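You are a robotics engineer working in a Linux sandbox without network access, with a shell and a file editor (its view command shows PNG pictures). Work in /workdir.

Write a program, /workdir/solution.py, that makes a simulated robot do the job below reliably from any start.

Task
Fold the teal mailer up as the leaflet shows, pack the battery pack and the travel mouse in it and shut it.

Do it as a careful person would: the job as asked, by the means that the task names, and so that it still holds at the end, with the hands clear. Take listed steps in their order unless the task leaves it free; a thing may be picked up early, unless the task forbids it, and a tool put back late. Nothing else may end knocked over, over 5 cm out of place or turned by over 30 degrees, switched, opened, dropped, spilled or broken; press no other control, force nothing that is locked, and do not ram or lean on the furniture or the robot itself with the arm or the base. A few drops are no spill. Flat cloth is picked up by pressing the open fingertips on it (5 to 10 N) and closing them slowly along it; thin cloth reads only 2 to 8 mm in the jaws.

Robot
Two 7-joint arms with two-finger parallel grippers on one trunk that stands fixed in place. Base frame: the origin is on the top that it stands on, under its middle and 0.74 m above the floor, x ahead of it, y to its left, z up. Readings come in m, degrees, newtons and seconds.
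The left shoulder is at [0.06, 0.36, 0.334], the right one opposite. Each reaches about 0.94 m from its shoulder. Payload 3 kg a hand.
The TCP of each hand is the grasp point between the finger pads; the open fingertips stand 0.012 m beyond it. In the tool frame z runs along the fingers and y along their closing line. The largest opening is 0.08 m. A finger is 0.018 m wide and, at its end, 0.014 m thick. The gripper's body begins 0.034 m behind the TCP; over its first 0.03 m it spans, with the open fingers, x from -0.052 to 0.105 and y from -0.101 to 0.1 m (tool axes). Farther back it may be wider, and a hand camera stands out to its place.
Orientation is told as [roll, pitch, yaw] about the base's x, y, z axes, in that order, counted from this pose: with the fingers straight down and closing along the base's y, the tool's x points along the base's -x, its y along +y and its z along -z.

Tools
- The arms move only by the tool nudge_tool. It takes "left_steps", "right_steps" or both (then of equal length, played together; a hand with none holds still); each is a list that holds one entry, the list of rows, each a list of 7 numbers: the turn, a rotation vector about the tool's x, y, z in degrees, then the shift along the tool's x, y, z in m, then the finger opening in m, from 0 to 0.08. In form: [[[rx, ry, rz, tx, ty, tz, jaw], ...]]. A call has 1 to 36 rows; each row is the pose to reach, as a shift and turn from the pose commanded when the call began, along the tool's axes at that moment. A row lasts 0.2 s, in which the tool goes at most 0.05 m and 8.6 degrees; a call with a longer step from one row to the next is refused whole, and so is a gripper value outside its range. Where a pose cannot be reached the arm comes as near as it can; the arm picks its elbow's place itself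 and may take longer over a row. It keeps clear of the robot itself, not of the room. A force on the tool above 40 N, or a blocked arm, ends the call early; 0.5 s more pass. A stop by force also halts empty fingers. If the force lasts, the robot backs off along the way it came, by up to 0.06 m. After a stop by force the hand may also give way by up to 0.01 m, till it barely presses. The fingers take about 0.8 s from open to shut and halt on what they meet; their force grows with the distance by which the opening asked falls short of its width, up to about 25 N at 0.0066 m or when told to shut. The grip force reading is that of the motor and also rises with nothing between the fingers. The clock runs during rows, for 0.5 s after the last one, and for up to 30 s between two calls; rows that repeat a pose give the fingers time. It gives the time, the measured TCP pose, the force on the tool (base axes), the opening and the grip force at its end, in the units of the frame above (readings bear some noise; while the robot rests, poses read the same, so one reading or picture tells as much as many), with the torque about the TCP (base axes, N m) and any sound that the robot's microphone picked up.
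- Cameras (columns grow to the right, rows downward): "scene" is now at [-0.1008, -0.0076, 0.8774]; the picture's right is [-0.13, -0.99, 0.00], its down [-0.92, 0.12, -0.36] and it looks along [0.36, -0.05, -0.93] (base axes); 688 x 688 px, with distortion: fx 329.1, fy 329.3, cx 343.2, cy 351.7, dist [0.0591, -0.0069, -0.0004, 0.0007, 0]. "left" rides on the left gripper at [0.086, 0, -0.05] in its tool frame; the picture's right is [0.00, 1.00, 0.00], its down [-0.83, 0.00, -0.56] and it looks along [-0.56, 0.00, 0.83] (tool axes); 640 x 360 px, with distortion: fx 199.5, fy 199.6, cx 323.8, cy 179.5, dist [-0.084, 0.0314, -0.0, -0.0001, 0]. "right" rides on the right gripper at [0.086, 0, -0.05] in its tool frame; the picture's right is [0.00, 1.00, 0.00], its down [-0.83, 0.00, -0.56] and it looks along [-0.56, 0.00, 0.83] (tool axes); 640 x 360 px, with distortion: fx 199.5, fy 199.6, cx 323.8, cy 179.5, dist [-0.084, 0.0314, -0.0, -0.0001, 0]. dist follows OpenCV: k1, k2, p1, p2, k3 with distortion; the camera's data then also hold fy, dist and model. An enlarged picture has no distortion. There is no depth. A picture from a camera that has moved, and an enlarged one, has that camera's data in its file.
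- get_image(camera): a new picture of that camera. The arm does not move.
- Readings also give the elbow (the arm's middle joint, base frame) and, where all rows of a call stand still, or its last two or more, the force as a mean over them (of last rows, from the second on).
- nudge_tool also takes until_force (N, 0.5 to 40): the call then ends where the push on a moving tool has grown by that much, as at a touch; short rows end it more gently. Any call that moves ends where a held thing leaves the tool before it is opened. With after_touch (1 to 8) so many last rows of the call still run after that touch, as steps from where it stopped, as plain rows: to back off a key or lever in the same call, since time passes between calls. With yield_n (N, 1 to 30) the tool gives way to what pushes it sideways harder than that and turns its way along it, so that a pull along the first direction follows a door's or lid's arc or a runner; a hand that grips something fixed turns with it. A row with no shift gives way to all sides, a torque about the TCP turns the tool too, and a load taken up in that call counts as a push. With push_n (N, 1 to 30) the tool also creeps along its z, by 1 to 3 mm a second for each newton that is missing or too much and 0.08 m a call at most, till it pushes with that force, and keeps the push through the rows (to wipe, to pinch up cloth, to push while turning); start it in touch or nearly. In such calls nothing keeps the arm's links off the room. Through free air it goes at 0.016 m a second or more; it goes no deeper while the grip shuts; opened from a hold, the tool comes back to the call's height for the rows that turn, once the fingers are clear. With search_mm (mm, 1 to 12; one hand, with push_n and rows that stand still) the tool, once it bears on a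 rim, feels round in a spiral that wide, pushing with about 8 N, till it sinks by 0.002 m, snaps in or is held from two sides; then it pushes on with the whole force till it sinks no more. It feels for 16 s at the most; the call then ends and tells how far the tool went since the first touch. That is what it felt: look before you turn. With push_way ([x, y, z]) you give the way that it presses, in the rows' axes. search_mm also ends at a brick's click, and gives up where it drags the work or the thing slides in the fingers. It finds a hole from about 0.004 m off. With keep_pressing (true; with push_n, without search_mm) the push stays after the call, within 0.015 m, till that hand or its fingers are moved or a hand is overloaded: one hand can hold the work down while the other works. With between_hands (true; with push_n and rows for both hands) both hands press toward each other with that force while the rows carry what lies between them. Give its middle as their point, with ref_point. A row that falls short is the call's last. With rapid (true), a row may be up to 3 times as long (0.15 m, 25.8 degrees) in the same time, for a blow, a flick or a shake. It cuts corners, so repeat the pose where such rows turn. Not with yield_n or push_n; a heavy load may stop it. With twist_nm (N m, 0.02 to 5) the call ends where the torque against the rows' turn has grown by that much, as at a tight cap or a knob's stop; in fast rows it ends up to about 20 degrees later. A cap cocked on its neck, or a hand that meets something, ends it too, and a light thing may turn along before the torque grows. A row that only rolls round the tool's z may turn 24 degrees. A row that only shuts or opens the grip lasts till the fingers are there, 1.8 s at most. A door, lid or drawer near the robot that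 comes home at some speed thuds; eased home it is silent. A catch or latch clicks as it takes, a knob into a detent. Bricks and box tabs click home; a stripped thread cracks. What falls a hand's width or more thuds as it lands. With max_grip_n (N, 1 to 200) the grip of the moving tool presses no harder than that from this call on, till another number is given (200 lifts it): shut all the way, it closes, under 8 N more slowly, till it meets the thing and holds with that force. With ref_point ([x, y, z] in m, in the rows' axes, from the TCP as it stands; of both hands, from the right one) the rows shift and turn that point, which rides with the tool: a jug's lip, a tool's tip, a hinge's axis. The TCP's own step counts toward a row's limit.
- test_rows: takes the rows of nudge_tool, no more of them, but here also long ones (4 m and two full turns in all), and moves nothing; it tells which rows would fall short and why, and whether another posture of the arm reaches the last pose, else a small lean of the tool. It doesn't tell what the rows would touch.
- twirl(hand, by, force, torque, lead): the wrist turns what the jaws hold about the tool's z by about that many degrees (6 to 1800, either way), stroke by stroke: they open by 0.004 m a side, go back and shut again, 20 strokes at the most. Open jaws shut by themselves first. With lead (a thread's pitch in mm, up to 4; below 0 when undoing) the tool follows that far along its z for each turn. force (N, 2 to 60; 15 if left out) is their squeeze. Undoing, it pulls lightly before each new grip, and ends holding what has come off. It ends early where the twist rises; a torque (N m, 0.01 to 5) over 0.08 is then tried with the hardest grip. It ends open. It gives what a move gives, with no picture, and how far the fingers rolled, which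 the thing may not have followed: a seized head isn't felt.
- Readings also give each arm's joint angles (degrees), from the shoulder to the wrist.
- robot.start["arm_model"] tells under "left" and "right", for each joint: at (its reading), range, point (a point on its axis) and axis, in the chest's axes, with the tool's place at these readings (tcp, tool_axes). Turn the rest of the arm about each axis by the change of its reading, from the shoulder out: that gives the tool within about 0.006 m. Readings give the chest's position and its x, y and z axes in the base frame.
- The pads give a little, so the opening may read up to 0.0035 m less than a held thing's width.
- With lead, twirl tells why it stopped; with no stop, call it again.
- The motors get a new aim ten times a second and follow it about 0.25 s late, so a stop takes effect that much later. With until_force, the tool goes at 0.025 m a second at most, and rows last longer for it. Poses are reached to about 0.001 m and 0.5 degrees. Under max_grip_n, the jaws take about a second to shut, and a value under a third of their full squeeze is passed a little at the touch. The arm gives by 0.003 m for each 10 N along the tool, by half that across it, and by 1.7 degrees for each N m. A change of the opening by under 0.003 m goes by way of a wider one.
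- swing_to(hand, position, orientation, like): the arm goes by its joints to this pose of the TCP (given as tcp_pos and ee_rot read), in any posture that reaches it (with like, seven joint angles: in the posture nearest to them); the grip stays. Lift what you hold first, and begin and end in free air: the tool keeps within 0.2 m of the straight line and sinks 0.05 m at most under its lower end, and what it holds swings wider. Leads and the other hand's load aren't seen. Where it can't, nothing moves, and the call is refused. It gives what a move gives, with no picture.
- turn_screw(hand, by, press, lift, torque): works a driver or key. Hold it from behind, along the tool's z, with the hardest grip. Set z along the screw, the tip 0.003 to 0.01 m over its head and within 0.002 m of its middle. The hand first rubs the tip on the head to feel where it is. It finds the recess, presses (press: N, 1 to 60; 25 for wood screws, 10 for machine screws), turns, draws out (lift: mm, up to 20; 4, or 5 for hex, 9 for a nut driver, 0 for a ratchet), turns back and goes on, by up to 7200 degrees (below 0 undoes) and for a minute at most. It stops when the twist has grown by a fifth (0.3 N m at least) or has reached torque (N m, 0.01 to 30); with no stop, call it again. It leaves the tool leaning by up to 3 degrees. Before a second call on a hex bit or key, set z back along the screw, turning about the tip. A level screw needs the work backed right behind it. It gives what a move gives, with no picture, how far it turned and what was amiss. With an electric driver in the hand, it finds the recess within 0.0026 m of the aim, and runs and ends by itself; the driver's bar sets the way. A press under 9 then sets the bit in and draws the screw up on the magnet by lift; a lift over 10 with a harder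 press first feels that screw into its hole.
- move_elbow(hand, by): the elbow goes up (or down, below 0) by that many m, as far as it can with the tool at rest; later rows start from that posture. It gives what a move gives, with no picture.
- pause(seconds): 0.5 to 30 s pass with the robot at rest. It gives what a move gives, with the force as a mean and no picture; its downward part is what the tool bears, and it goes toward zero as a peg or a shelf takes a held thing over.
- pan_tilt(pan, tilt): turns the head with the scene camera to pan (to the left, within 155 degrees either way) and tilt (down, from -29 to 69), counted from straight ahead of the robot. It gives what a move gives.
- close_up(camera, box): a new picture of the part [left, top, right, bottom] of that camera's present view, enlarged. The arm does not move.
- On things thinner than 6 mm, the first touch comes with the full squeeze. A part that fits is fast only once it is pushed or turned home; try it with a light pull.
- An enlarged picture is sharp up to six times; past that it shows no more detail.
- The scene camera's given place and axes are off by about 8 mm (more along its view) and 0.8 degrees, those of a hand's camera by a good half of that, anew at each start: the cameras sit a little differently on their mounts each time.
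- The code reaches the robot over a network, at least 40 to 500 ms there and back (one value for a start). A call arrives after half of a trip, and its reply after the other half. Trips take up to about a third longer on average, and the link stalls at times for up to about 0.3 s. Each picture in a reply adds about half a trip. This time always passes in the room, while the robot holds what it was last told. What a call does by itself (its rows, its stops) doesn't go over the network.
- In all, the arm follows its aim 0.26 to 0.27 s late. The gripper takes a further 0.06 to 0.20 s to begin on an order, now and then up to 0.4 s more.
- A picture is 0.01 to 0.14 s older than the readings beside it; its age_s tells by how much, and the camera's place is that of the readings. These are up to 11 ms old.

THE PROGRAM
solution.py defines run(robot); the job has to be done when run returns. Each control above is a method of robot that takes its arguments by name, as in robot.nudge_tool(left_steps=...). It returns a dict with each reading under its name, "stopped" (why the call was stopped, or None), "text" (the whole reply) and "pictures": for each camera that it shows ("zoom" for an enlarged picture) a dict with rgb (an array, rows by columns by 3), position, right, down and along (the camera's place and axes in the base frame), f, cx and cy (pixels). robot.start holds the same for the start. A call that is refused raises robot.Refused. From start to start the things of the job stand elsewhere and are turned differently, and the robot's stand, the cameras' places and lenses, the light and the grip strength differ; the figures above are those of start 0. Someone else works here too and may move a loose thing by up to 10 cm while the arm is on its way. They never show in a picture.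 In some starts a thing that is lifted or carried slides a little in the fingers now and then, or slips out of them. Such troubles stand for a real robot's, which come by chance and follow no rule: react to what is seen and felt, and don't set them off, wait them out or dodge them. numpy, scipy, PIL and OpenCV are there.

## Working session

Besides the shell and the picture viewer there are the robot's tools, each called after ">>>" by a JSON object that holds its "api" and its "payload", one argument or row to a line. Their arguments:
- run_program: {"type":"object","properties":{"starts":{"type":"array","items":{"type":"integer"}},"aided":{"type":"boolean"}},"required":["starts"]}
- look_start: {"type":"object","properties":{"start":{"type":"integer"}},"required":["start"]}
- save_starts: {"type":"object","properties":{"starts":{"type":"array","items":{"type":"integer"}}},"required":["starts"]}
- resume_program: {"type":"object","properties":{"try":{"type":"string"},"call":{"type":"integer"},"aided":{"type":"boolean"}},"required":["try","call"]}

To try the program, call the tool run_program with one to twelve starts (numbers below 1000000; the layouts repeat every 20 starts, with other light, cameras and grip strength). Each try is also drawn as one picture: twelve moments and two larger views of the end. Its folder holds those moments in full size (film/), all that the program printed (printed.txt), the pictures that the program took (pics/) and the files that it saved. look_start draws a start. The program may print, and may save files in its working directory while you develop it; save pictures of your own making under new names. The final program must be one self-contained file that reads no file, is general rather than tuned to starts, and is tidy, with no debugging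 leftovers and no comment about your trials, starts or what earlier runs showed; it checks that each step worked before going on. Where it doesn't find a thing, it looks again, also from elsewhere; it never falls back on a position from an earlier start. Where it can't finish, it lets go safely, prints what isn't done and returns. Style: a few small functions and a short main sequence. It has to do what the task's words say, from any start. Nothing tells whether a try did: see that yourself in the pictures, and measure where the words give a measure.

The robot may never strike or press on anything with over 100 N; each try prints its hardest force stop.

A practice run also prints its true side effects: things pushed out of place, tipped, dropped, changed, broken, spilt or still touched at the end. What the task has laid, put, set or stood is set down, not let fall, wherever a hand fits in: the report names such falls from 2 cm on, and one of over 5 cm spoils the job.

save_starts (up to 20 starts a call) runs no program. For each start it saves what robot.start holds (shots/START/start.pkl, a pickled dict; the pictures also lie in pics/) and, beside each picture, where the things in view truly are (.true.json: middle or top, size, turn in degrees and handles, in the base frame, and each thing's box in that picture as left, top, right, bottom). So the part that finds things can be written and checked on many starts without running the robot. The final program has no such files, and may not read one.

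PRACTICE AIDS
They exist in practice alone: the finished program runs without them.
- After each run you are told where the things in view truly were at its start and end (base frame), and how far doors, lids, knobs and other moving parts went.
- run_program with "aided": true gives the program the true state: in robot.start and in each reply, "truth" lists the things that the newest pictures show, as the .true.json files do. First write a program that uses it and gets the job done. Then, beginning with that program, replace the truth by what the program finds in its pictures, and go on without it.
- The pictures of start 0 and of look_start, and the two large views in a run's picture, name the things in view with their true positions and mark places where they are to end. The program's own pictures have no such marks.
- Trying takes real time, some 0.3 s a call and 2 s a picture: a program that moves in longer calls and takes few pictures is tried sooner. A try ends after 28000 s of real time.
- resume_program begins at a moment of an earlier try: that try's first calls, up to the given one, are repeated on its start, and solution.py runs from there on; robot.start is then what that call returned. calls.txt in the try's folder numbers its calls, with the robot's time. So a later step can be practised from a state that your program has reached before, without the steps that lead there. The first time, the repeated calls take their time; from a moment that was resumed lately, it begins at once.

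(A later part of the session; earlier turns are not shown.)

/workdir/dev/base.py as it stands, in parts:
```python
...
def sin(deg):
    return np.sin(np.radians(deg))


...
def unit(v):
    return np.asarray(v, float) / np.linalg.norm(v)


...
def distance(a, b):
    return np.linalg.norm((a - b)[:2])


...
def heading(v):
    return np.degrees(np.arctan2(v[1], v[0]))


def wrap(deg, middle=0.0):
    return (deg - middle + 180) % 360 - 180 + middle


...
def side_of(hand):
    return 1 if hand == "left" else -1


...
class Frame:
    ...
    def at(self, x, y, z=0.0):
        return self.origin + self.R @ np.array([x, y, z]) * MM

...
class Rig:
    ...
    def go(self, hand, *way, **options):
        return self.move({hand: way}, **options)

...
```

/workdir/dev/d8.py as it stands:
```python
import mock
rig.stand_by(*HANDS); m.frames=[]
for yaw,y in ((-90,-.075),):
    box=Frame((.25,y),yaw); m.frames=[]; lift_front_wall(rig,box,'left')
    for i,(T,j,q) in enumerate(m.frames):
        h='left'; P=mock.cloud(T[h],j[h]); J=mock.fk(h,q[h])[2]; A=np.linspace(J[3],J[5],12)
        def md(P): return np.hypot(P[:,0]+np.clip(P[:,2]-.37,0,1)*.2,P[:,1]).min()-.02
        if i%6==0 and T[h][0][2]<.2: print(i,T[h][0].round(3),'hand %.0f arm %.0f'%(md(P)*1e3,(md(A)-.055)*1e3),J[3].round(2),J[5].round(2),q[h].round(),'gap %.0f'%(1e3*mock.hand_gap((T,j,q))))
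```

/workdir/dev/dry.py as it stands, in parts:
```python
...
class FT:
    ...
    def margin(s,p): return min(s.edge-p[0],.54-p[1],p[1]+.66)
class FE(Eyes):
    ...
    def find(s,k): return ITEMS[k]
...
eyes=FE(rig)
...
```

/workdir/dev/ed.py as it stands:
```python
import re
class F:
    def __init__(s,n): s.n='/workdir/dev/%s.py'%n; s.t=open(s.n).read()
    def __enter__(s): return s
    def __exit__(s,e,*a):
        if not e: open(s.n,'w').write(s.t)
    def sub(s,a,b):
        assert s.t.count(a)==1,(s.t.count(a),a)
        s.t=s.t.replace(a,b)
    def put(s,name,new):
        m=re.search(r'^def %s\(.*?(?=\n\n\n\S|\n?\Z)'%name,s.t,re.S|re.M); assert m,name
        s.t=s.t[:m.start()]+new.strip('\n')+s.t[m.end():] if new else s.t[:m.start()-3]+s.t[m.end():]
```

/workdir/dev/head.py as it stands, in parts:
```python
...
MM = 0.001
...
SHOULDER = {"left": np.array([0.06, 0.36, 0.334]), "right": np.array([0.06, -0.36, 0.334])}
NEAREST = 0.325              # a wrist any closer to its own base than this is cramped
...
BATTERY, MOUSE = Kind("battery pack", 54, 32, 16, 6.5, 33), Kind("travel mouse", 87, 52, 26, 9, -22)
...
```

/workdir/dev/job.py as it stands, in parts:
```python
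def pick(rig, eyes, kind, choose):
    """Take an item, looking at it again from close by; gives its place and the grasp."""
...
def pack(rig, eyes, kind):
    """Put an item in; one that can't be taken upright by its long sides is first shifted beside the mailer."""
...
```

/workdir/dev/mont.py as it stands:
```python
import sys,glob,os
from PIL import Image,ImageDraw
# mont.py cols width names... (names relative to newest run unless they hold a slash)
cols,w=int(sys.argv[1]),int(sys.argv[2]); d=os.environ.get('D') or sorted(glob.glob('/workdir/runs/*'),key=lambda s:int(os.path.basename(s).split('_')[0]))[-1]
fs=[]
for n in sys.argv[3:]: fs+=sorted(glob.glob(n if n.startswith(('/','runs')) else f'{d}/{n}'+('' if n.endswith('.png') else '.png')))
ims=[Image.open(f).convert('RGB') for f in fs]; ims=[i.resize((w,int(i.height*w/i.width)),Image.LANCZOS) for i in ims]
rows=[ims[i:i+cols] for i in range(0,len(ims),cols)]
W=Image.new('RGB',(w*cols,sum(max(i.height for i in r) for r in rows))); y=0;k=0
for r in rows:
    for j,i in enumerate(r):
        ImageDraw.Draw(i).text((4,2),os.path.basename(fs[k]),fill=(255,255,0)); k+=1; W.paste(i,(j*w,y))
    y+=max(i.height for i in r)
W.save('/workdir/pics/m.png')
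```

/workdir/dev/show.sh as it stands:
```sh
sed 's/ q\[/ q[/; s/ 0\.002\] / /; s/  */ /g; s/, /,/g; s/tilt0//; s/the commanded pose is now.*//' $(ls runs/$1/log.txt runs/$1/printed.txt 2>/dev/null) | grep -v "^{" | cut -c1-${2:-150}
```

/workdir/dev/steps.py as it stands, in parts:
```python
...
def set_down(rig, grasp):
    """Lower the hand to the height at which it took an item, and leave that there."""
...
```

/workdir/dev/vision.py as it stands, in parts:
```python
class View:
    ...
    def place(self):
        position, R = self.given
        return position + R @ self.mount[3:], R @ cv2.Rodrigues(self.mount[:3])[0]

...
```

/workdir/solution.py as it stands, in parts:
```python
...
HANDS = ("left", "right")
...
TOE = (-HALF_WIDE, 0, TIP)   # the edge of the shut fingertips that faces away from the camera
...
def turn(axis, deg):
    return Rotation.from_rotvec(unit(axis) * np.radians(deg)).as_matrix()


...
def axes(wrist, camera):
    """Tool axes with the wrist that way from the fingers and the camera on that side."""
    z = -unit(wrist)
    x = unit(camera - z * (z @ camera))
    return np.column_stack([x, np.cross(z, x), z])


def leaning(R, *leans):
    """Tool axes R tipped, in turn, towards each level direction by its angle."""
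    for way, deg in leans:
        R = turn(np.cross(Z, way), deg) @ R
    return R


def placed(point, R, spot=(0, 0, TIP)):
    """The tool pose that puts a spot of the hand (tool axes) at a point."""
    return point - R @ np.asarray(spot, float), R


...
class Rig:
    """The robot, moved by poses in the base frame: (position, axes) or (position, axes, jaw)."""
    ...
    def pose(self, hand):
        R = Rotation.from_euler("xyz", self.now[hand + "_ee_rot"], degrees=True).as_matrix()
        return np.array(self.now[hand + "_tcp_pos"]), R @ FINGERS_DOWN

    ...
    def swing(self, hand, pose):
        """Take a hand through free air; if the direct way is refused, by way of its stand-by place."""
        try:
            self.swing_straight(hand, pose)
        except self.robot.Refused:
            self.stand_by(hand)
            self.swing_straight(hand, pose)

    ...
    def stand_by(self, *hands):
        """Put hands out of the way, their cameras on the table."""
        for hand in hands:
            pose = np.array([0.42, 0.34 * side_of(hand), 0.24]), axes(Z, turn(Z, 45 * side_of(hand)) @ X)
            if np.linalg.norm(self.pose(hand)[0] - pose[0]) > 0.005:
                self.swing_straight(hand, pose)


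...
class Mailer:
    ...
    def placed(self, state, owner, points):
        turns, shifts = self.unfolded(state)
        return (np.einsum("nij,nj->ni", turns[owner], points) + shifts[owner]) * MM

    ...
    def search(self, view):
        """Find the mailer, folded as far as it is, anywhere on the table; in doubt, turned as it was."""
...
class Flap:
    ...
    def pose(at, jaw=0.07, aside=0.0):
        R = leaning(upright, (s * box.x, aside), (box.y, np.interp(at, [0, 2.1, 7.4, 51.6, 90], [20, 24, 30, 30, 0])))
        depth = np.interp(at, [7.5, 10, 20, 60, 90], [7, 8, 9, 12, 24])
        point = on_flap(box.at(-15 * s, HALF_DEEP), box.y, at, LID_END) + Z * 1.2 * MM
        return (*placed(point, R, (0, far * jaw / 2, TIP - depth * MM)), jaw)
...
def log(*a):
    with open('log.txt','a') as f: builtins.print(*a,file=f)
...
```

>>> {"api": "run_program", "payload": {
  "starts": [26,34],
  "aided": true
}}

```text
start 26: the program ran to its end; ended at 162 s after 93 calls; force stops 0; side effects: none; picture: runs/074_start26/film.png
truly, at the start (base frame, m): teal mailer middle [0.138, -0.151, 0.002], turned -74.0 degrees; battery pack middle [0.279, -0.453, 0.008], turned -140.0 degrees; teal mailer inside top [0.142, -0.15, 0.003], turned -74.0 degrees; travel mouse middle [0.115, 0.177, 0.013], turned -86.0 degrees; keypad leaflet middle [0.639, -0.19, 0.133], turned -90.0 degrees; mailer leaflet middle [0.639, 0.24, 0.133], turned -90.0 degrees; teal mailer tuck flap middle [0.373, -0.086, 0.002], turned to -0.0 degrees (shut 90.0, open 0.0); teal mailer lid middle [0.297, -0.107, 0.002], turned to -0.0 degrees (shut 90.0, open 0.0); teal mailer left lid wing middle [0.271, -0.009, 0.002], turned to 0.0 degrees (shut 90.0, open 0.0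); teal mailer right lid wing middle [0.325, -0.204, 0.002], turned to 0.0 degrees (shut 90.0, open 0.0)
truly, at the end (base frame, m): teal mailer middle [0.138, -0.151, 0.002], turned -74.0 degrees; battery pack middle [0.279, -0.453, 0.008], turned -140.0 degrees; teal mailer inside top [0.142, -0.15, 0.003], turned -74.0 degrees; travel mouse middle [0.115, 0.177, 0.013], turned -86.0 degrees; mailer leaflet middle [0.639, 0.24, 0.133], turned -90.0 degrees; red trackball ball middle [0.24, 0.294, 0.024], turned 5.0 degrees; teal mailer right lid wing middle [0.325, -0.204, 0.002], turned to 0.0 degrees (shut 90.0, open 0.0); small white dish middle [0.24, 0.294, 0.01], turned 5.0 degrees; keypad leaflet middle [0.639, -0.19, 0.133], turned -90.0 degrees; blue test plug middle [0.408, 0.545, 0.006], turned -90.0 degrees; teal mailer right back ear middle [0.247, -0.236, 0.002], turned to 0.0 degrees (shut 90.0, open 0.0); teal mailer right inner wall middle [0.188, -0.33, 0.002], turned to 0.0 degrees (shut 90.0, open 0.0); teal mailer right wall top middle [0.179, -0.299, 0.002], turned to 0.0 degrees (shut 90.0, open 0.0); teal mailer tuck flap middle [0.373, -0.086, 0.002], turned to -0.0 degrees (shut 90.0, open 0.0); teal mailer right outer wall middle [0.17, -0.267, 0.002], turned to -0.0 degrees (shut 90.0, open 0.0); teal mailer lid middle [0.297, -0.107, 0.002], turned to -0.0 degrees (shut 90.0, open 0.0)
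truly, parts that move: teal mailer tuck flap turns from 90 (shut) to 0 (open) degrees: -0 at the start, -0 to -0 on the way, -0 at the end; teal mailer lid turns from 90 (shut) to 0 (open) degrees: -0 at the start, -0 to -0 on the way, -0 at the end; teal mailer left lid wing turns from 90 (shut) to 0 (open) degrees: 0 at the start, 0 to 0 on the way, 0 at the end; teal mailer right lid wing turns from 90 (shut) to 0 (open) degrees: 0 at the start, 0 to 0 on the way, 0 at the end; teal mailer right back ear turns from 90 (shut) to 0 (open) degrees: 0 at the start, 0 to 0 on the way, 0 at the end; teal mailer right inner wall turns from 90 (shut) to 0 (open) degrees: 0 at the start, 0 to 0 on the way, 0 at the end; teal mailer right wall top turns from 90 (shut) to 0 (open) degrees: 0 at the start, 0 to 0 on the way, 0 at the end; teal mailer right outer wall turns from 90 (shut) to 0 (open) degrees: -0 at the start, -0 to -0 on the way, -0 at the end
Stopped: the travel mouse could not be taken. Not done: clearing the work area, the front wall, the ears, the back wall and the left side, the right side, packing the battery pack, packing the travel mouse, the left wing, the tuck and the right wing, shutting the lid.

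start 34: the program ran to its end; ended at 147 s after 75 calls; force stops 1, the hardest at 40 N; side effects: none; picture: runs/074_start34/film.png
truly, at the start (base frame, m): teal mailer middle [0.029, -0.159, 0.002], turned -91.0 degrees; battery pack middle [0.305, -0.357, 0.008], turned 94.0 degrees; teal mailer inside top [0.033, -0.159, 0.003], turned -91.0 degrees; travel mouse middle [0.238, 0.229, 0.013], turned -172.0 degrees; keypad leaflet middle [0.639, -0.19, 0.133], turned -90.0 degrees; trackball leaflet middle [0.639, -0.62, 0.133], turned -90.0 degrees; mailer leaflet middle [0.642, 0.249, 0.133], turned -92.0 degrees; teal mailer right lid wing middle [0.194, -0.262, 0.002], turned to 0.0 degrees (shut 90.0, open 0.0); teal mailer right back ear middle [0.11, -0.271, 0.002], turned to 0.0 degrees (shut 90.0, open 0.0); teal mailer tuck flap middle [0.273, -0.162, 0.002], turned to -0.0 degrees (shut 90.0, open 0.0)
truly, at the end (base frame, m): teal mailer middle [0.274, -0.095, 0.002], turned -90.0 degrees; battery pack middle [0.305, -0.357, 0.008], turned 94.0 degrees; teal mailer inside top [0.278, -0.095, 0.003], turned -90.0 degrees; travel mouse middle [0.391, 0.326, 0.013], turned -142.0 degrees; teal mailer back wall middle [0.358, -0.095, 0.002], turned to 0.0 degrees (shut 90.0, open 0.0); red trackball ball middle [0.272, 0.327, 0.024], turned 1.0 degrees; teal mailer front wall middle [0.191, -0.096, 0.002], turned to -0.0 degrees (shut 90.0, open 0.0); teal mailer right back ear middle [0.357, -0.206, 0.002], turned to 0.1 degrees (shut 90.0, open 0.0); teal mailer left back ear middle [0.356, 0.016, 0.002], turned to 0.4 degrees (shut 90.0, open 0.0); teal mailer right outer wall middle [0.275, -0.216, 0.002], turned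 to 0.0 degrees (shut 90.0, open 0.0); teal mailer left outer wall middle [0.273, 0.025, 0.002], turned to 0.0 degrees (shut 90.0, open 0.0); teal mailer lid middle [0.44, -0.094, 0.002], turned to -0.0 degrees (shut 90.0, open 0.0); mailer leaflet middle [0.642, 0.249, 0.133], turned -92.0 degrees; small white dish middle [0.272, 0.327, 0.01], turned 1.0 degrees; teal mailer right wall top middle [0.275, -0.249, 0.002], turned to 0.0 degrees (shut 90.0, open 0.0); teal mailer left wall top middle [0.273, 0.058, 0.002], turned to -0.0 degrees (shut 90.0, open 0.0)
truly, parts that move: teal mailer right lid wing turns from 90 (shut) to 0 (open) degrees: 0 at the start, 0 to 0.1 on the way, 0.1 at the end; teal mailer right back ear turns from 90 (shut) to 0 (open) degrees: 0 at the start, 0 to 0.1 on the way, 0.1 at the end; teal mailer tuck flap turns from 90 (shut) to 0 (open) degrees: -0 at the start, -0 to 0.2 on the way, 0.2 at the end; teal mailer lid turns from 90 (shut) to 0 (open) degrees: -0 at the start, -0 to -0 on the way, -0 at the end; teal mailer back wall turns from 90 (shut) to 0 (open) degrees: -0 at the start, -0 to 0.1 on the way, 0 at the end; teal mailer left lid wing turns from 90 (shut) to 0 (open) degrees: 0 at the start, 0 to 0.4 on the way, 0.4 at the end; teal mailer left back ear turns from 90 (shut) to 0 (open) degrees: 0 at the start, 0 to 0.4 on the way, 0.4 at the end; teal mailer left outer wall turns from 90 (shut) to 0 (open) degrees: -0 at the start, -0 to 0.1 on the way, 0 at the end
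Stopped: it found no way there; nothing moved. Not done: the front wall, the ears, the back wall and the left side, the right side, packing the battery pack, packing the travel mouse, the left wing, the tuck and the right wing, shutting the lid.
```

```bash
cd /workdir; sh dev/show.sh 074_start26 170; echo; sh dev/show.sh 074_start34 170; D=runs/074_start26 python dev/mont.py 2 640 'pics/02[6-9]_*' 'pics/03[0-3]_*'; ls runs/074_start26/pics | grep png | tr '\n' ' '
```

```text
== finding the mailer 0.0 #0
edge 0.544 [ 138.1 -150.7 285.5]
== clearing the work area 30.6 #17
 find p01 battery pack 0.00 [ 0.278 -0.454] 40 err [1. 0.3] -0
 find p02 travel mouse 0.00 [0.116 0.179] 4 err [1.5 1.7] -0
 find p03 battery pack 0.00 [ 0.278 -0.454] 40 err [1.3 0.2] -0
 find p04 travel mouse 0.00 [0.116 0.179] 184 err [1.4 1.8] -0
TXT 47.8 right hand out of reach,approached as far as the arm can: row 1 (row 1: the arm would meet the robot's body; short by 0.018 m and 0.0 degrees)
 close travel mouse 0.90 [0.114 0.177] 4 err [-1. 0.4] -0
TXT 49.3 right hand out of reach,approached as far as the arm can: row 1 (row 1: the arm would meet the robot's body; short by 0.021 m and 0.0 degrees)
 find p05 travel mouse 0.00 [0.116 0.179] 4 err [1.6 1.7] -0
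TXT 66.8 right hand out of reach,approached as far as the arm can: row 1 (row 1: the arm would meet the robot's body; short by 0.017 m and 0.0 degrees)
 close travel mouse 0.90 [0.114 0.177] 183 err [-0.8 0.5] -1
TXT 68.4 right hand out of reach,approached as far as the arm can: row 1 (row 1: the arm would meet the robot's body; short by 0.022 m and 0.0 degrees)
 find p06 travel mouse 0.00 [0.116 0.179] 4 err [1.4 1.7] -0
TXT 85.7 right hand out of reach,approached as far as the arm can: row 1 (row 1: the arm would meet the robot's body; short by 0.017 m and 0.0 degrees)
 close travel mouse 0.91 [0.114 0.178] 3 err [-1. 0.6] -1
TXT 87.2 right hand out of reach,approached as far as the arm can: row 1 (row 1: the arm would meet the robot's body; short by 0.022 m and 0.0 degrees)
 find p07 travel mouse 0.00 [0.116 0.179] 4 err [1.4 1.8] -0
TXT 104.5 right hand out of reach,approached as far as the arm can: row 1 (row 1: the arm would meet the robot's body; short by 0.018 m and 0.0 degrees)
 close travel mouse 0.90 [0.114 0.177] 3 err [-0.9 0.5] -1
TXT 106.1 right hand out of reach,approached as far as the arm can: row 1 (row 1: the arm would meet the robot's body; short by 0.02 m and 0.0 degrees)
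 find p08 travel mouse 0.00 [0.116 0.179] 4 err [1.5 1.8] -0
TXT 123.3 right hand out of reach,approached as far as the arm can: row 1 (row 1: the arm would meet the robot's body; short by 0.017 m and 0.0 degrees)
 close travel mouse 0.91 [0.114 0.177] 3 err [-0.9 0.4] -1
TXT 124.8 right hand out of reach,approached as far as the arm can: row 1 (row 1: the arm would meet the robot's body; short by 0.022 m and 0.0 degrees)
 find p09 travel mouse 0.00 [0.116 0.179] 183 err [1.5 1.8] -1
TXT 141.9 right hand out of reach,approached as far as the arm can: row 1 (row 1: the arm would meet the robot's body; short by 0.018 m and 0.0 degrees)
 close travel mouse 0.90 [0.114 0.177] 3 err [-0.7 0.4] -1
TXT 143.5 right hand out of reach,approached as far as the arm can: row 1 (row 1: the arm would meet the robot's body; short by 0.02 m and 0.0 degrees)
 find p10 travel mouse 0.00 [0.116 0.179] 184 err [1.3 1.7] -0
Stopped: the travel mouse could not be taken. Not done: clearing the work area,the front wall,the ears,the back wall and the left side,the right side,packing the battery 
Stopped: the travel mouse could not be taken. Not done: clearing the work area,the front wall,the ears,the back wall and the left side,the right side,packing the battery 

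== finding the mailer 0.0 #0
edge 0.548 [ 29.3 -159.4 269.3]
== clearing the work area 28.8 #17
 find p01 battery pack 0.00 [ 0.305 -0.357] 95 err [ 0.1 -0.1] 1
 find p02 travel mouse 0.00 [0.24 0.23] 97 err [-0.4 1.9] -1
 find p03 battery pack 0.00 [ 0.305 -0.357] 96 err [-0. -0.1] 2
 find p04 travel mouse 0.00 [0.24 0.23] 97 err [-0.4 1.9] -1
 close travel mouse 0.99 [0.238 0.228] 98 err [1.3 0.1] -0
item t=46 l p[0.2383,0.2206,0.0217] d[-0.8 -1.5 0.4] F[0.1,0.2,0.1] g0.0497 q[ 41 12 1 167 -39 29 -2]
shifted t=52 l p[0.3956,0.3198,0.0218] d[0. 0. 0.] F[1.1,-0.1,1.5] g0.0497 q[ 25 20 -12 150 -23 36 -17]
 find p05 travel mouse 0.00 [0.39 0.325] 129 err [ 0.4 -1.2] 1
== the front wall 58.0 #42
 p06 LOOK t=58 #45 [0.61] FW~1 err[0.6 0.3 0.3] | @[0.029,-0.159] -91
dragged t=83 l p[0.333,-0.1134,0.0178] d[0. 0.1 2.6] F[-3.5,0.7,10.7] g0.0793 q[ 58 40 -4 110 34 54 29]
 p07 LOOK t=90 #55 [0.03,0.64] FW~0 err[ 0.7 0.7 -0.1] | @[0.148,-0.123] -89
dragged t=116 l p[0.3261,-0.0667,0.0173] d[ 0. -0.2 1.6] F[-2.1,-1.1,6.8] g0.0796 q[ 57 35 -5 119 35 51 24]
 p08 LOOK t=123 #65 [0.03,0.79] FW~0 err[0.4 0.1 0.2] | @[0.274,-0.095] -90
REFUSED swing_to it found no way there; nothing moved
REFUSED swing_to it found no way there; nothing moved
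STOP 143.7 #72 nudge_tool stopped in row 1 (right hand): the force on the tool passed its limit at 40 N (the readings are from after the stop); 
Stopped: it found no way there; nothing moved. Not done: the front wall,the ears,the back wall and the left side,the right side,packing the battery pack,packing the trave
Stopped: it found no way there; nothing moved. Not done: the front wall,the ears,the back wall and the left side,the right side,packing the battery pack,packing the trave
000_left.png 000_right.png 000_scene.png 004_scene.png 005_left.png 006_right.png 007_zoom.png 009_left.png 012_left.png 016_right.png 019_right.png 021_zoom.png 022_scene.png 023_left.png 024_right.png 025_scene.png 026_left.png 027_right.png 028_scene.png 029_left.png 030_right.png 031_scene.png 032_left.png 033_right.png 037_right.png 043_scene.png 044_left.png 045_right.png 049_right.png 055_scene.png 056_left.png 057_right.png 061_right.png 067_scene.png 068_left.png 069_right.png 073_right.png 079_scene.png 080_left.png 081_right.png 085_right.png 091_scene.png 092_left.png 093_right.png 097_right.png 103_scene.png 104_left.png 105_right.png 
```

```bash
cd /workdir; cat > dev/x2.py <<'E'

def run(robot):
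    rig=Rig(robot); rig.stand_by(*HANDS)
    def probe(hand,y,R,z=0.003,x0=.24):
        p,Q=rig.pose(hand); way=[placed(np.array([x0,y,.15]),R,TOE)]+[placed(np.array([x,y,z]),R,TOE) for x in np.arange(x0,.07,-.01)]
        rows=[[*Rotation.from_matrix(Q.T@W).as_rotvec(degrees=True).tolist(),*(Q.T@(q-p)).tolist(),0.0] for q,W in way]
        t=robot.test_rows(**{hand+'_steps':[rows]})['text']; m=re.search(r'row (\d+)',t)
        log(hand,y,'x<=%.2f'%(x0-.01*(int(m[1])-2)) if m else 'all',re.sub(r'\s+',' ',t)[:(330 if y==-.12 else 0)])
    for hand in ('left',):
        rig.swing(hand,(np.array([.25,-.08,.2]),axes(Z,-X)))
        for yaw,lean in ((0,0),(0,12),(16,12),(35,12)):
            log('yaw',yaw,'lean',lean); out=turn(Z,yaw)@-X
            for y in (-.04,-.08,-.12,-.18): probe(hand,y,leaning(axes(Z,out),(out,lean)))
        rig.stand_by(hand)
    hand='right'; rig.swing(hand,(np.array([.25,-.04,.2]),axes(Z,-X)))
    for yaw,lean in ((0,0),(0,12),(16,12)):
        log('yaw',yaw,'lean',lean); out=turn(Z,yaw)@-X
        for y in (-.12,-.08,-.04,0.0): probe(hand,y,leaning(axes(Z,out),(out,lean)))
E
cat dev/x2.py >> solution.py
```

```text
(no output)
```

>>> {"api": "run_program", "payload": {
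  "starts": [34]
}}

```text
start 34: the program ran to its end; ended at 28 s after 33 calls; force stops 0; side effects: none; picture: runs/075_start34/film.png
truly, at the start (base frame, m): teal mailer middle [0.029, -0.159, 0.002], turned -91.0 degrees; battery pack middle [0.305, -0.357, 0.008], turned 94.0 degrees; teal mailer inside top [0.033, -0.159, 0.003], turned -91.0 degrees; travel mouse middle [0.238, 0.229, 0.013], turned -172.0 degrees; keypad leaflet middle [0.639, -0.19, 0.133], turned -90.0 degrees; trackball leaflet middle [0.639, -0.62, 0.133], turned -90.0 degrees; mailer leaflet middle [0.642, 0.249, 0.133], turned -92.0 degrees; teal mailer right lid wing middle [0.194, -0.262, 0.002], turned to 0.0 degrees (shut 90.0, open 0.0); teal mailer right back ear middle [0.11, -0.271, 0.002], turned to 0.0 degrees (shut 90.0, open 0.0); teal mailer tuck flap middle [0.273, -0.162, 0.002], turned to -0.0 degrees (shut 90.0, open 0.0)
truly, at the end (base frame, m): teal mailer middle [0.029, -0.159, 0.002], turned -91.0 degrees; battery pack middle [0.305, -0.357, 0.008], turned 94.0 degrees; teal mailer inside top [0.033, -0.159, 0.003], turned -91.0 degrees; travel mouse middle [0.238, 0.229, 0.013], turned -172.0 degrees; teal mailer left lid wing middle [0.196, -0.06, 0.002], turned to 0.0 degrees (shut 90.0, open 0.0); teal mailer tuck flap middle [0.273, -0.162, 0.002], turned to -0.0 degrees (shut 90.0, open 0.0); teal mailer lid middle [0.194, -0.161, 0.002], turned to -0.0 degrees (shut 90.0, open 0.0); teal mailer left back ear middle [0.112, -0.049, 0.002], turned to 0.0 degrees (shut 90.0, open 0.0); red trackball ball middle [0.272, 0.327, 0.024], turned 1.0 degrees; teal mailer back wall middle [0.113, -0.16, 0.002], turned to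 -0.0 degrees (shut 90.0, open 0.0); small white dish middle [0.272, 0.327, 0.01], turned 1.0 degrees; mailer leaflet middle [0.642, 0.249, 0.133], turned -92.0 degrees; teal mailer left outer wall middle [0.03, -0.038, 0.002], turned to -0.0 degrees (shut 90.0, open 0.0); teal mailer left inner wall middle [0.031, 0.027, 0.002], turned to 0.0 degrees (shut 90.0, open 0.0); teal mailer right lid wing middle [0.194, -0.262, 0.002], turned to 0.0 degrees (shut 90.0, open 0.0); blue test plug middle [0.408, 0.545, 0.006], turned -90.0 degrees
truly, parts that move: teal mailer right lid wing turns from 90 (shut) to 0 (open) degrees: 0 at the start, 0 to 0 on the way, 0 at the end; teal mailer right back ear turns from 90 (shut) to 0 (open) degrees: 0 at the start, 0 to 0 on the way, 0 at the end; teal mailer tuck flap turns from 90 (shut) to 0 (open) degrees: -0 at the start, -0 to -0 on the way, -0 at the end; teal mailer lid turns from 90 (shut) to 0 (open) degrees: -0 at the start, -0 to -0 on the way, -0 at the end; teal mailer back wall turns from 90 (shut) to 0 (open) degrees: -0 at the start, -0 to -0 on the way, -0 at the end; teal mailer left lid wing turns from 90 (shut) to 0 (open) degrees: 0 at the start, 0 to 0 on the way, 0 at the end; teal mailer left back ear turns from 90 (shut) to 0 (open) degrees: 0 at the start, 0 to 0 on the way, 0 at the end; teal mailer left outer wall turns from 90 (shut) to 0 (open) degrees: -0 at the start, -0 to -0 on the way, -0 at the end
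```

```bash
cd /workdir; cat $(ls -d runs/075*)/log.txt
```

```text
yaw 0 lean 0
left -0.04 x<=0.13 
left -0.08 all 
left -0.12 all every row is in reach
left -0.18 x<=0.14 
yaw 0 lean 12
left -0.04 x<=0.16 
left -0.08 x<=0.12 
left -0.12 x<=0.12 left hand would fall short: row 14, 15, 16, 17, 18 (row 14: the arm would meet the robot's body; short by 0.011 m and 0.0 degrees; no clear posture reaches the last pose from here; it does with the tool turned by [0.0, 15.0, 0.0] degrees about the base axes)
left -0.18 x<=0.16 
yaw 16 lean 12
left -0.04 x<=0.13 
left -0.08 x<=0.15 
left -0.12 x<=0.14 left hand would fall short: row 12, 13, 14, 15, 16, 17, 18 (row 12: the arm would meet the robot's body; short by 0.011 m and 0.0 degrees; no clear posture reaches the last pose from here; it does with the tool turned by [7.0, 13.0, 2.0] degrees about the base axes)
left -0.18 x<=0.14 
yaw 35 lean 12
left -0.04 x<=0.18 
left -0.08 x<=0.17 
left -0.12 x<=0.14 left hand would fall short: row 12, 13, 14, 15, 16, 17, 18 (row 12: the arm would meet the robot's body; short by 0.009 m and 0.0 degrees; another posture of the arm reaches the last pose)
left -0.18 x<=0.20 
yaw 0 lean 0
right -0.12 all every row is in reach
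right -0.08 all 
right -0.04 x<=0.13 
right 0.0 x<=0.14 
yaw 0 lean 12
right -0.12 all every row is in reach
right -0.08 x<=0.08 
right -0.04 x<=0.16 
right 0.0 x<=0.17 
yaw 16 lean 12
right -0.12 x<=0.09 right hand would fall short: row 17, 18 (row 17: the arm would meet the robot's body; short by 0.006 m and 0.0 degrees; no clear posture reaches the last pose from here; it does with the tool turned by [7.0, 13.0, 2.0] degrees about the base axes)
right -0.08 x<=0.11 
right -0.04 x<=0.10 
right 0.0 x<=0.16 
```

```bash
cd /workdir
cat > /tmp/e.py <<'E'
import sys; sys.path.insert(0,'/workdir/dev')
from ed import F
with F('head') as f:
    f.sub("FINGERS_DOWN =","MAST_ROOM = 0.135            # how wide a forearm keeps of the mast at the origin\nFINGERS_DOWN =")
with F('base') as f:
    f.sub('''class Frame:''','''def past_mast(start, end):
    """How near a straight line comes to the robot's mast."""
    return np.linalg.norm(np.linspace(start, end, 25)[:, :2], axis=1).min()


class Frame:''')
    f.sub('''straight up as the joints' ranges allow."""''','''straight up as the joints' ranges and the mast allow."""''')
    f.sub('''            tcp, tool = np.array(arm["tcp"]), np.array(arm["tool_axes"]).T
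''','''            points, tool = np.array([*arm["point"], arm["tcp"]]), np.array(arm["tool_axes"]).T
''')
    f.sub('''            for point, T in zip(arm["point"][::-1], turns[::-1]):
                tcp, tool = point + T @ (tcp - point), T @ tool
            return np.r_[(chest + tcp - p) * 200, (tool - R).ravel() * 40, (q - wish) * weight]
''','''            for joint in range(6, -1, -1):
                points[joint:] = points[joint] + (points[joint:] - points[joint]) @ turns[joint].T
                tool = turns[joint] @ tool
            crowding = max(0.0, MAST_ROOM + 0.015 - past_mast(points[3], points[5]))
            return np.r_[(chest + points[7] - p) * 200, (tool - R).ravel() * 40, (q - wish) * weight, crowding * 100]
''')
with F('steps') as f:
    f.sub('''            leans = [a for a in (0, *range(16, 42, 4))
                     if np.linalg.norm(away - camera * 0.21 * sin(a)) > NEAREST - 0.03 * (a > 0)]
''','''            wrists = {a: item.origin - camera * 0.21 * sin(a) for a in (0, *range(16, 42, 4))}
            leans = [a for a, wrist in wrists.items() if distance(wrist, SHOULDER[hand]) > NEAREST - 0.03 * (a > 0)
                     and past_mast(SHOULDER[hand], wrist) > MAST_ROOM]
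''')
    f.sub('''        away = (item.origin - SHOULDER[hand]) * (1, 1, 0)
        for quarter''','''        for quarter''')
    f.sub("or np.linalg.norm(away) > 0.64:","or distance(item.origin, SHOULDER[hand]) > 0.64:")
    f.sub("close to its own base an arm has to lean the hand outward","close to its own base or to the mast an arm has to lean the hand")
    f.put('free_spot','''
def way_round(hand, start, goal):
    """An item's way round that arm's base: the places that it passes, and how it is turned at each."""
    base = SHOULDER[hand] * (1, 1, 0)
    further = unit(start - base) * distance(goal, base) - (start - base)
    for part in np.linspace(0, 1, 9):
        R = turn(Z, part * wrap(heading(goal - base) - heading(start - base)))
        yield base + R @ (start - base + further * part ** 0.7), R


def free_spot(hand, kind, table, start, near, keep_off, neighbours, radii=(NEAREST + 0.008,)):
    """A place round that arm's base for an item: near a point, at given distances from others, not past its neighbours."""
    base = SHOULDER[hand] * (1, 1, 0)

    def merit(spot):
        way = list(way_round(hand, start, spot))[3:]
        room = min(0.012, table.margin(spot) - kind.length * MM / 2, *(distance(spot, p) - gap for p, gap in keep_off),
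                   *(distance(place, p) - 0.1 for place, _ in way for p in neighbours))
        return room - 0.02 * distance(spot, near) + 0.2 * distance(spot, base)

    return max((base + turn(Z, side_of(hand) * bearing) @ X * radius
                for bearing in range(-40, 3 if hand == "left" else 27, 2) for radius in radii), key=merit)
''')
    f.put('shift_item','''
def shift_item(rig, item, grasp, goal):
    """Move an item low over the table, round the arm's base, to a handier place."""
    held_at = grasp.pose[0] - item.origin + Z * 0.014
    way = [(place + R @ held_at, R @ grasp.pose[1]) for place, R in way_round(grasp.hand, item.origin, goal)]
    rig.go(grasp.hand, *way, step=0.02, carrying=True)
    set_down(rig, grasp)
''')
with F('job') as f:
    f.sub("else X * (eyes.table.edge - 0.26)","else np.array([eyes.table.edge - 0.26, -0.025, 0])")
    f.sub('''            keep_off = [(middle, reach), (eyes.find(second).origin, 0.1), (box.at(-180, 0), 0.1), (box.at(180, 0), 0.1)]
''','''            keep_off, neighbours = [(middle, reach), (box.at(-180, 0), 0.1), (box.at(180, 0), 0.1)], [eyes.find(second).origin]
''')
    f.sub('''            shift_item(rig, item, grasp, free_spot(grasp.hand, kind, eyes.table, item.origin, keep_off, radii))
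''','''            goal = free_spot(grasp.hand, kind, eyes.table, item.origin, item.origin, keep_off, neighbours, radii)
            shift_item(rig, item, grasp, goal)
''')
    f.sub("def pack(rig, eyes, kind):","def pack(rig, eyes, kind, *waiting):")
    f.sub('''        item, grasp = pick(rig, eyes, kind, choose)
''','''        neighbours = [eyes.find(second).origin for second in waiting]
        item, grasp = pick(rig, eyes, kind, choose)
''')
    f.sub('''            shift_item(rig, item, grasp, free_spot(grasp.hand, kind, eyes.table, box.origin, [(box.origin, 0.21)]))
''','''            goal = free_spot(grasp.hand, kind, eyes.table, item.origin, box.origin, [(box.origin, 0.21)], neighbours)
            shift_item(rig, item, grasp, goal)
''')
    f.sub("pack(rig, eyes, BATTERY))","pack(rig, eyes, BATTERY, MOUSE))")
    f.sub("0.025, 1.15","0.025, 1.05")
E
python /tmp/e.py; sed -i 's/((-90,-.075),)/((-90,-.075),(-74,-.06))/; s/i%6==0/i%12==0/' dev/d8.py; python dev/dry.py dev/d8.py; python dev/dry.py dev/d7.py 6 | grep -A1 "  shift"
```

```text
24 [ 0.117 -0.113  0.06 ] hand 75 arm 78 [0.18 0.19 0.59] [ 0.15 -0.03  0.27] [ 39.  27.  39. 139. -41.  26. 112.] gap 67
36 [ 0.122 -0.113  0.014] hand 79 arm 90 [0.2  0.16 0.56] [ 0.16 -0.03  0.22] [ 45.  34.  30. 135. -48.  22. 117.] gap 63
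48 [ 0.126 -0.113  0.013] hand 82 arm 94 [0.2  0.16 0.56] [ 0.17 -0.03  0.22] [ 45.  34.  30. 135. -48.  22. 117.] gap 59
60 [ 0.126 -0.115  0.021] hand 86 arm 91 [0.2  0.16 0.55] [ 0.16 -0.07  0.24] [ 43.  36.  35. 129. -38.  39. 109.] gap 60
72 [ 0.131 -0.116  0.039] hand 75 arm 61 [0.16 0.15 0.56] [ 0.12 -0.1   0.26] [ 55.  32.  29. 126. -40.  48. 116.] gap 67
84 [ 0.121 -0.113  0.026] hand 57 arm 35 [0.09 0.15 0.58] [ 0.12 -0.04  0.24] [ 83.  26.  -2. 138. -38.  18. 118.] gap 73
96 [ 0.167 -0.113  0.055] hand 90 arm 60 [0.09 0.17 0.6 ] [ 0.15 -0.03  0.26] [ 82.  22.  -5. 138. -38.  21. 114.] gap 31
108 [ 0.151 -0.113  0.047] hand 85 arm 43 [0.08 0.16 0.59] [ 0.13 -0.03  0.25] [ 90.  23. -10. 139. -27.  18. 106.] gap 43
120 [ 0.142 -0.113  0.14 ] hand 78 arm 36 [0.07 0.24 0.64] [ 0.11 -0.03  0.35] [ 89.   8.  -7. 142. -22.  30. 101.] gap 253
24 [ 0.132 -0.133  0.082] hand 73 arm 74 [0.15 0.19 0.6 ] [ 0.15 -0.05  0.29] [ 47.  22.  31. 136. -26.  27. 116.] gap 71
36 [ 0.136 -0.132  0.014] hand 76 arm 79 [0.15 0.15 0.56] [ 0.15 -0.05  0.22] [ 61.  31.  16. 134. -28.  18. 118.] gap 64
48 [ 0.141 -0.131  0.013] hand 80 arm 82 [0.16 0.15 0.56] [ 0.16 -0.04  0.22] [ 60.  31.  16. 134. -28.  18. 117.] gap 59
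60 [ 0.142 -0.133  0.02 ] hand 87 arm 87 [0.17 0.15 0.56] [ 0.16 -0.08  0.24] [ 56.  33.  22. 128. -21.  33. 111.] gap 59
72 [ 0.145 -0.133  0.036] hand 86 arm 57 [0.12 0.13 0.56] [ 0.13 -0.12  0.26] [ 70.  31.  12. 122. -22.  47. 117.] gap 68
84 [ 0.135 -0.133  0.033] hand 67 arm 27 [0.08 0.14 0.58] [ 0.11 -0.07  0.25] [ 86.  28.  -3. 131. -20.  29. 118.] gap 75
96 [ 0.175 -0.121  0.053] hand 89 arm 47 [0.07 0.16 0.59] [ 0.14 -0.05  0.26] [ 91.  24. -13. 136. -21.  24. 115.] gap 34
108 [ 0.175 -0.121  0.053] hand 89 arm 35 [0.05 0.16 0.59] [ 0.13 -0.05  0.26] [ 99.  25. -20. 136. -13.  23. 110.] gap 34
120 [ 0.156 -0.126  0.14 ] hand 76 arm 40 [0.06 0.22 0.63] [ 0.12 -0.05  0.35] [101.  11. -20. 137. -14.  35. 109.] gap 54
  shift travel mouse right 20 [ 0.393 -0.348  0.   ]
shift_item      leaflet 59 mast 59 t  29 n12 | r err0 q4<159 q5 -0..67 q6 28..46 q7 -132..50 ey0.36 gap174
--
  shift battery pack right 20 [ 0.377 -0.463  0.   ]
shift_item      leaflet 79 mast 293 t 615 n239 | r err0 q4<169 q5 -0..22 q6 23..46 q7 -132..12 ey0.42 gap1000
```

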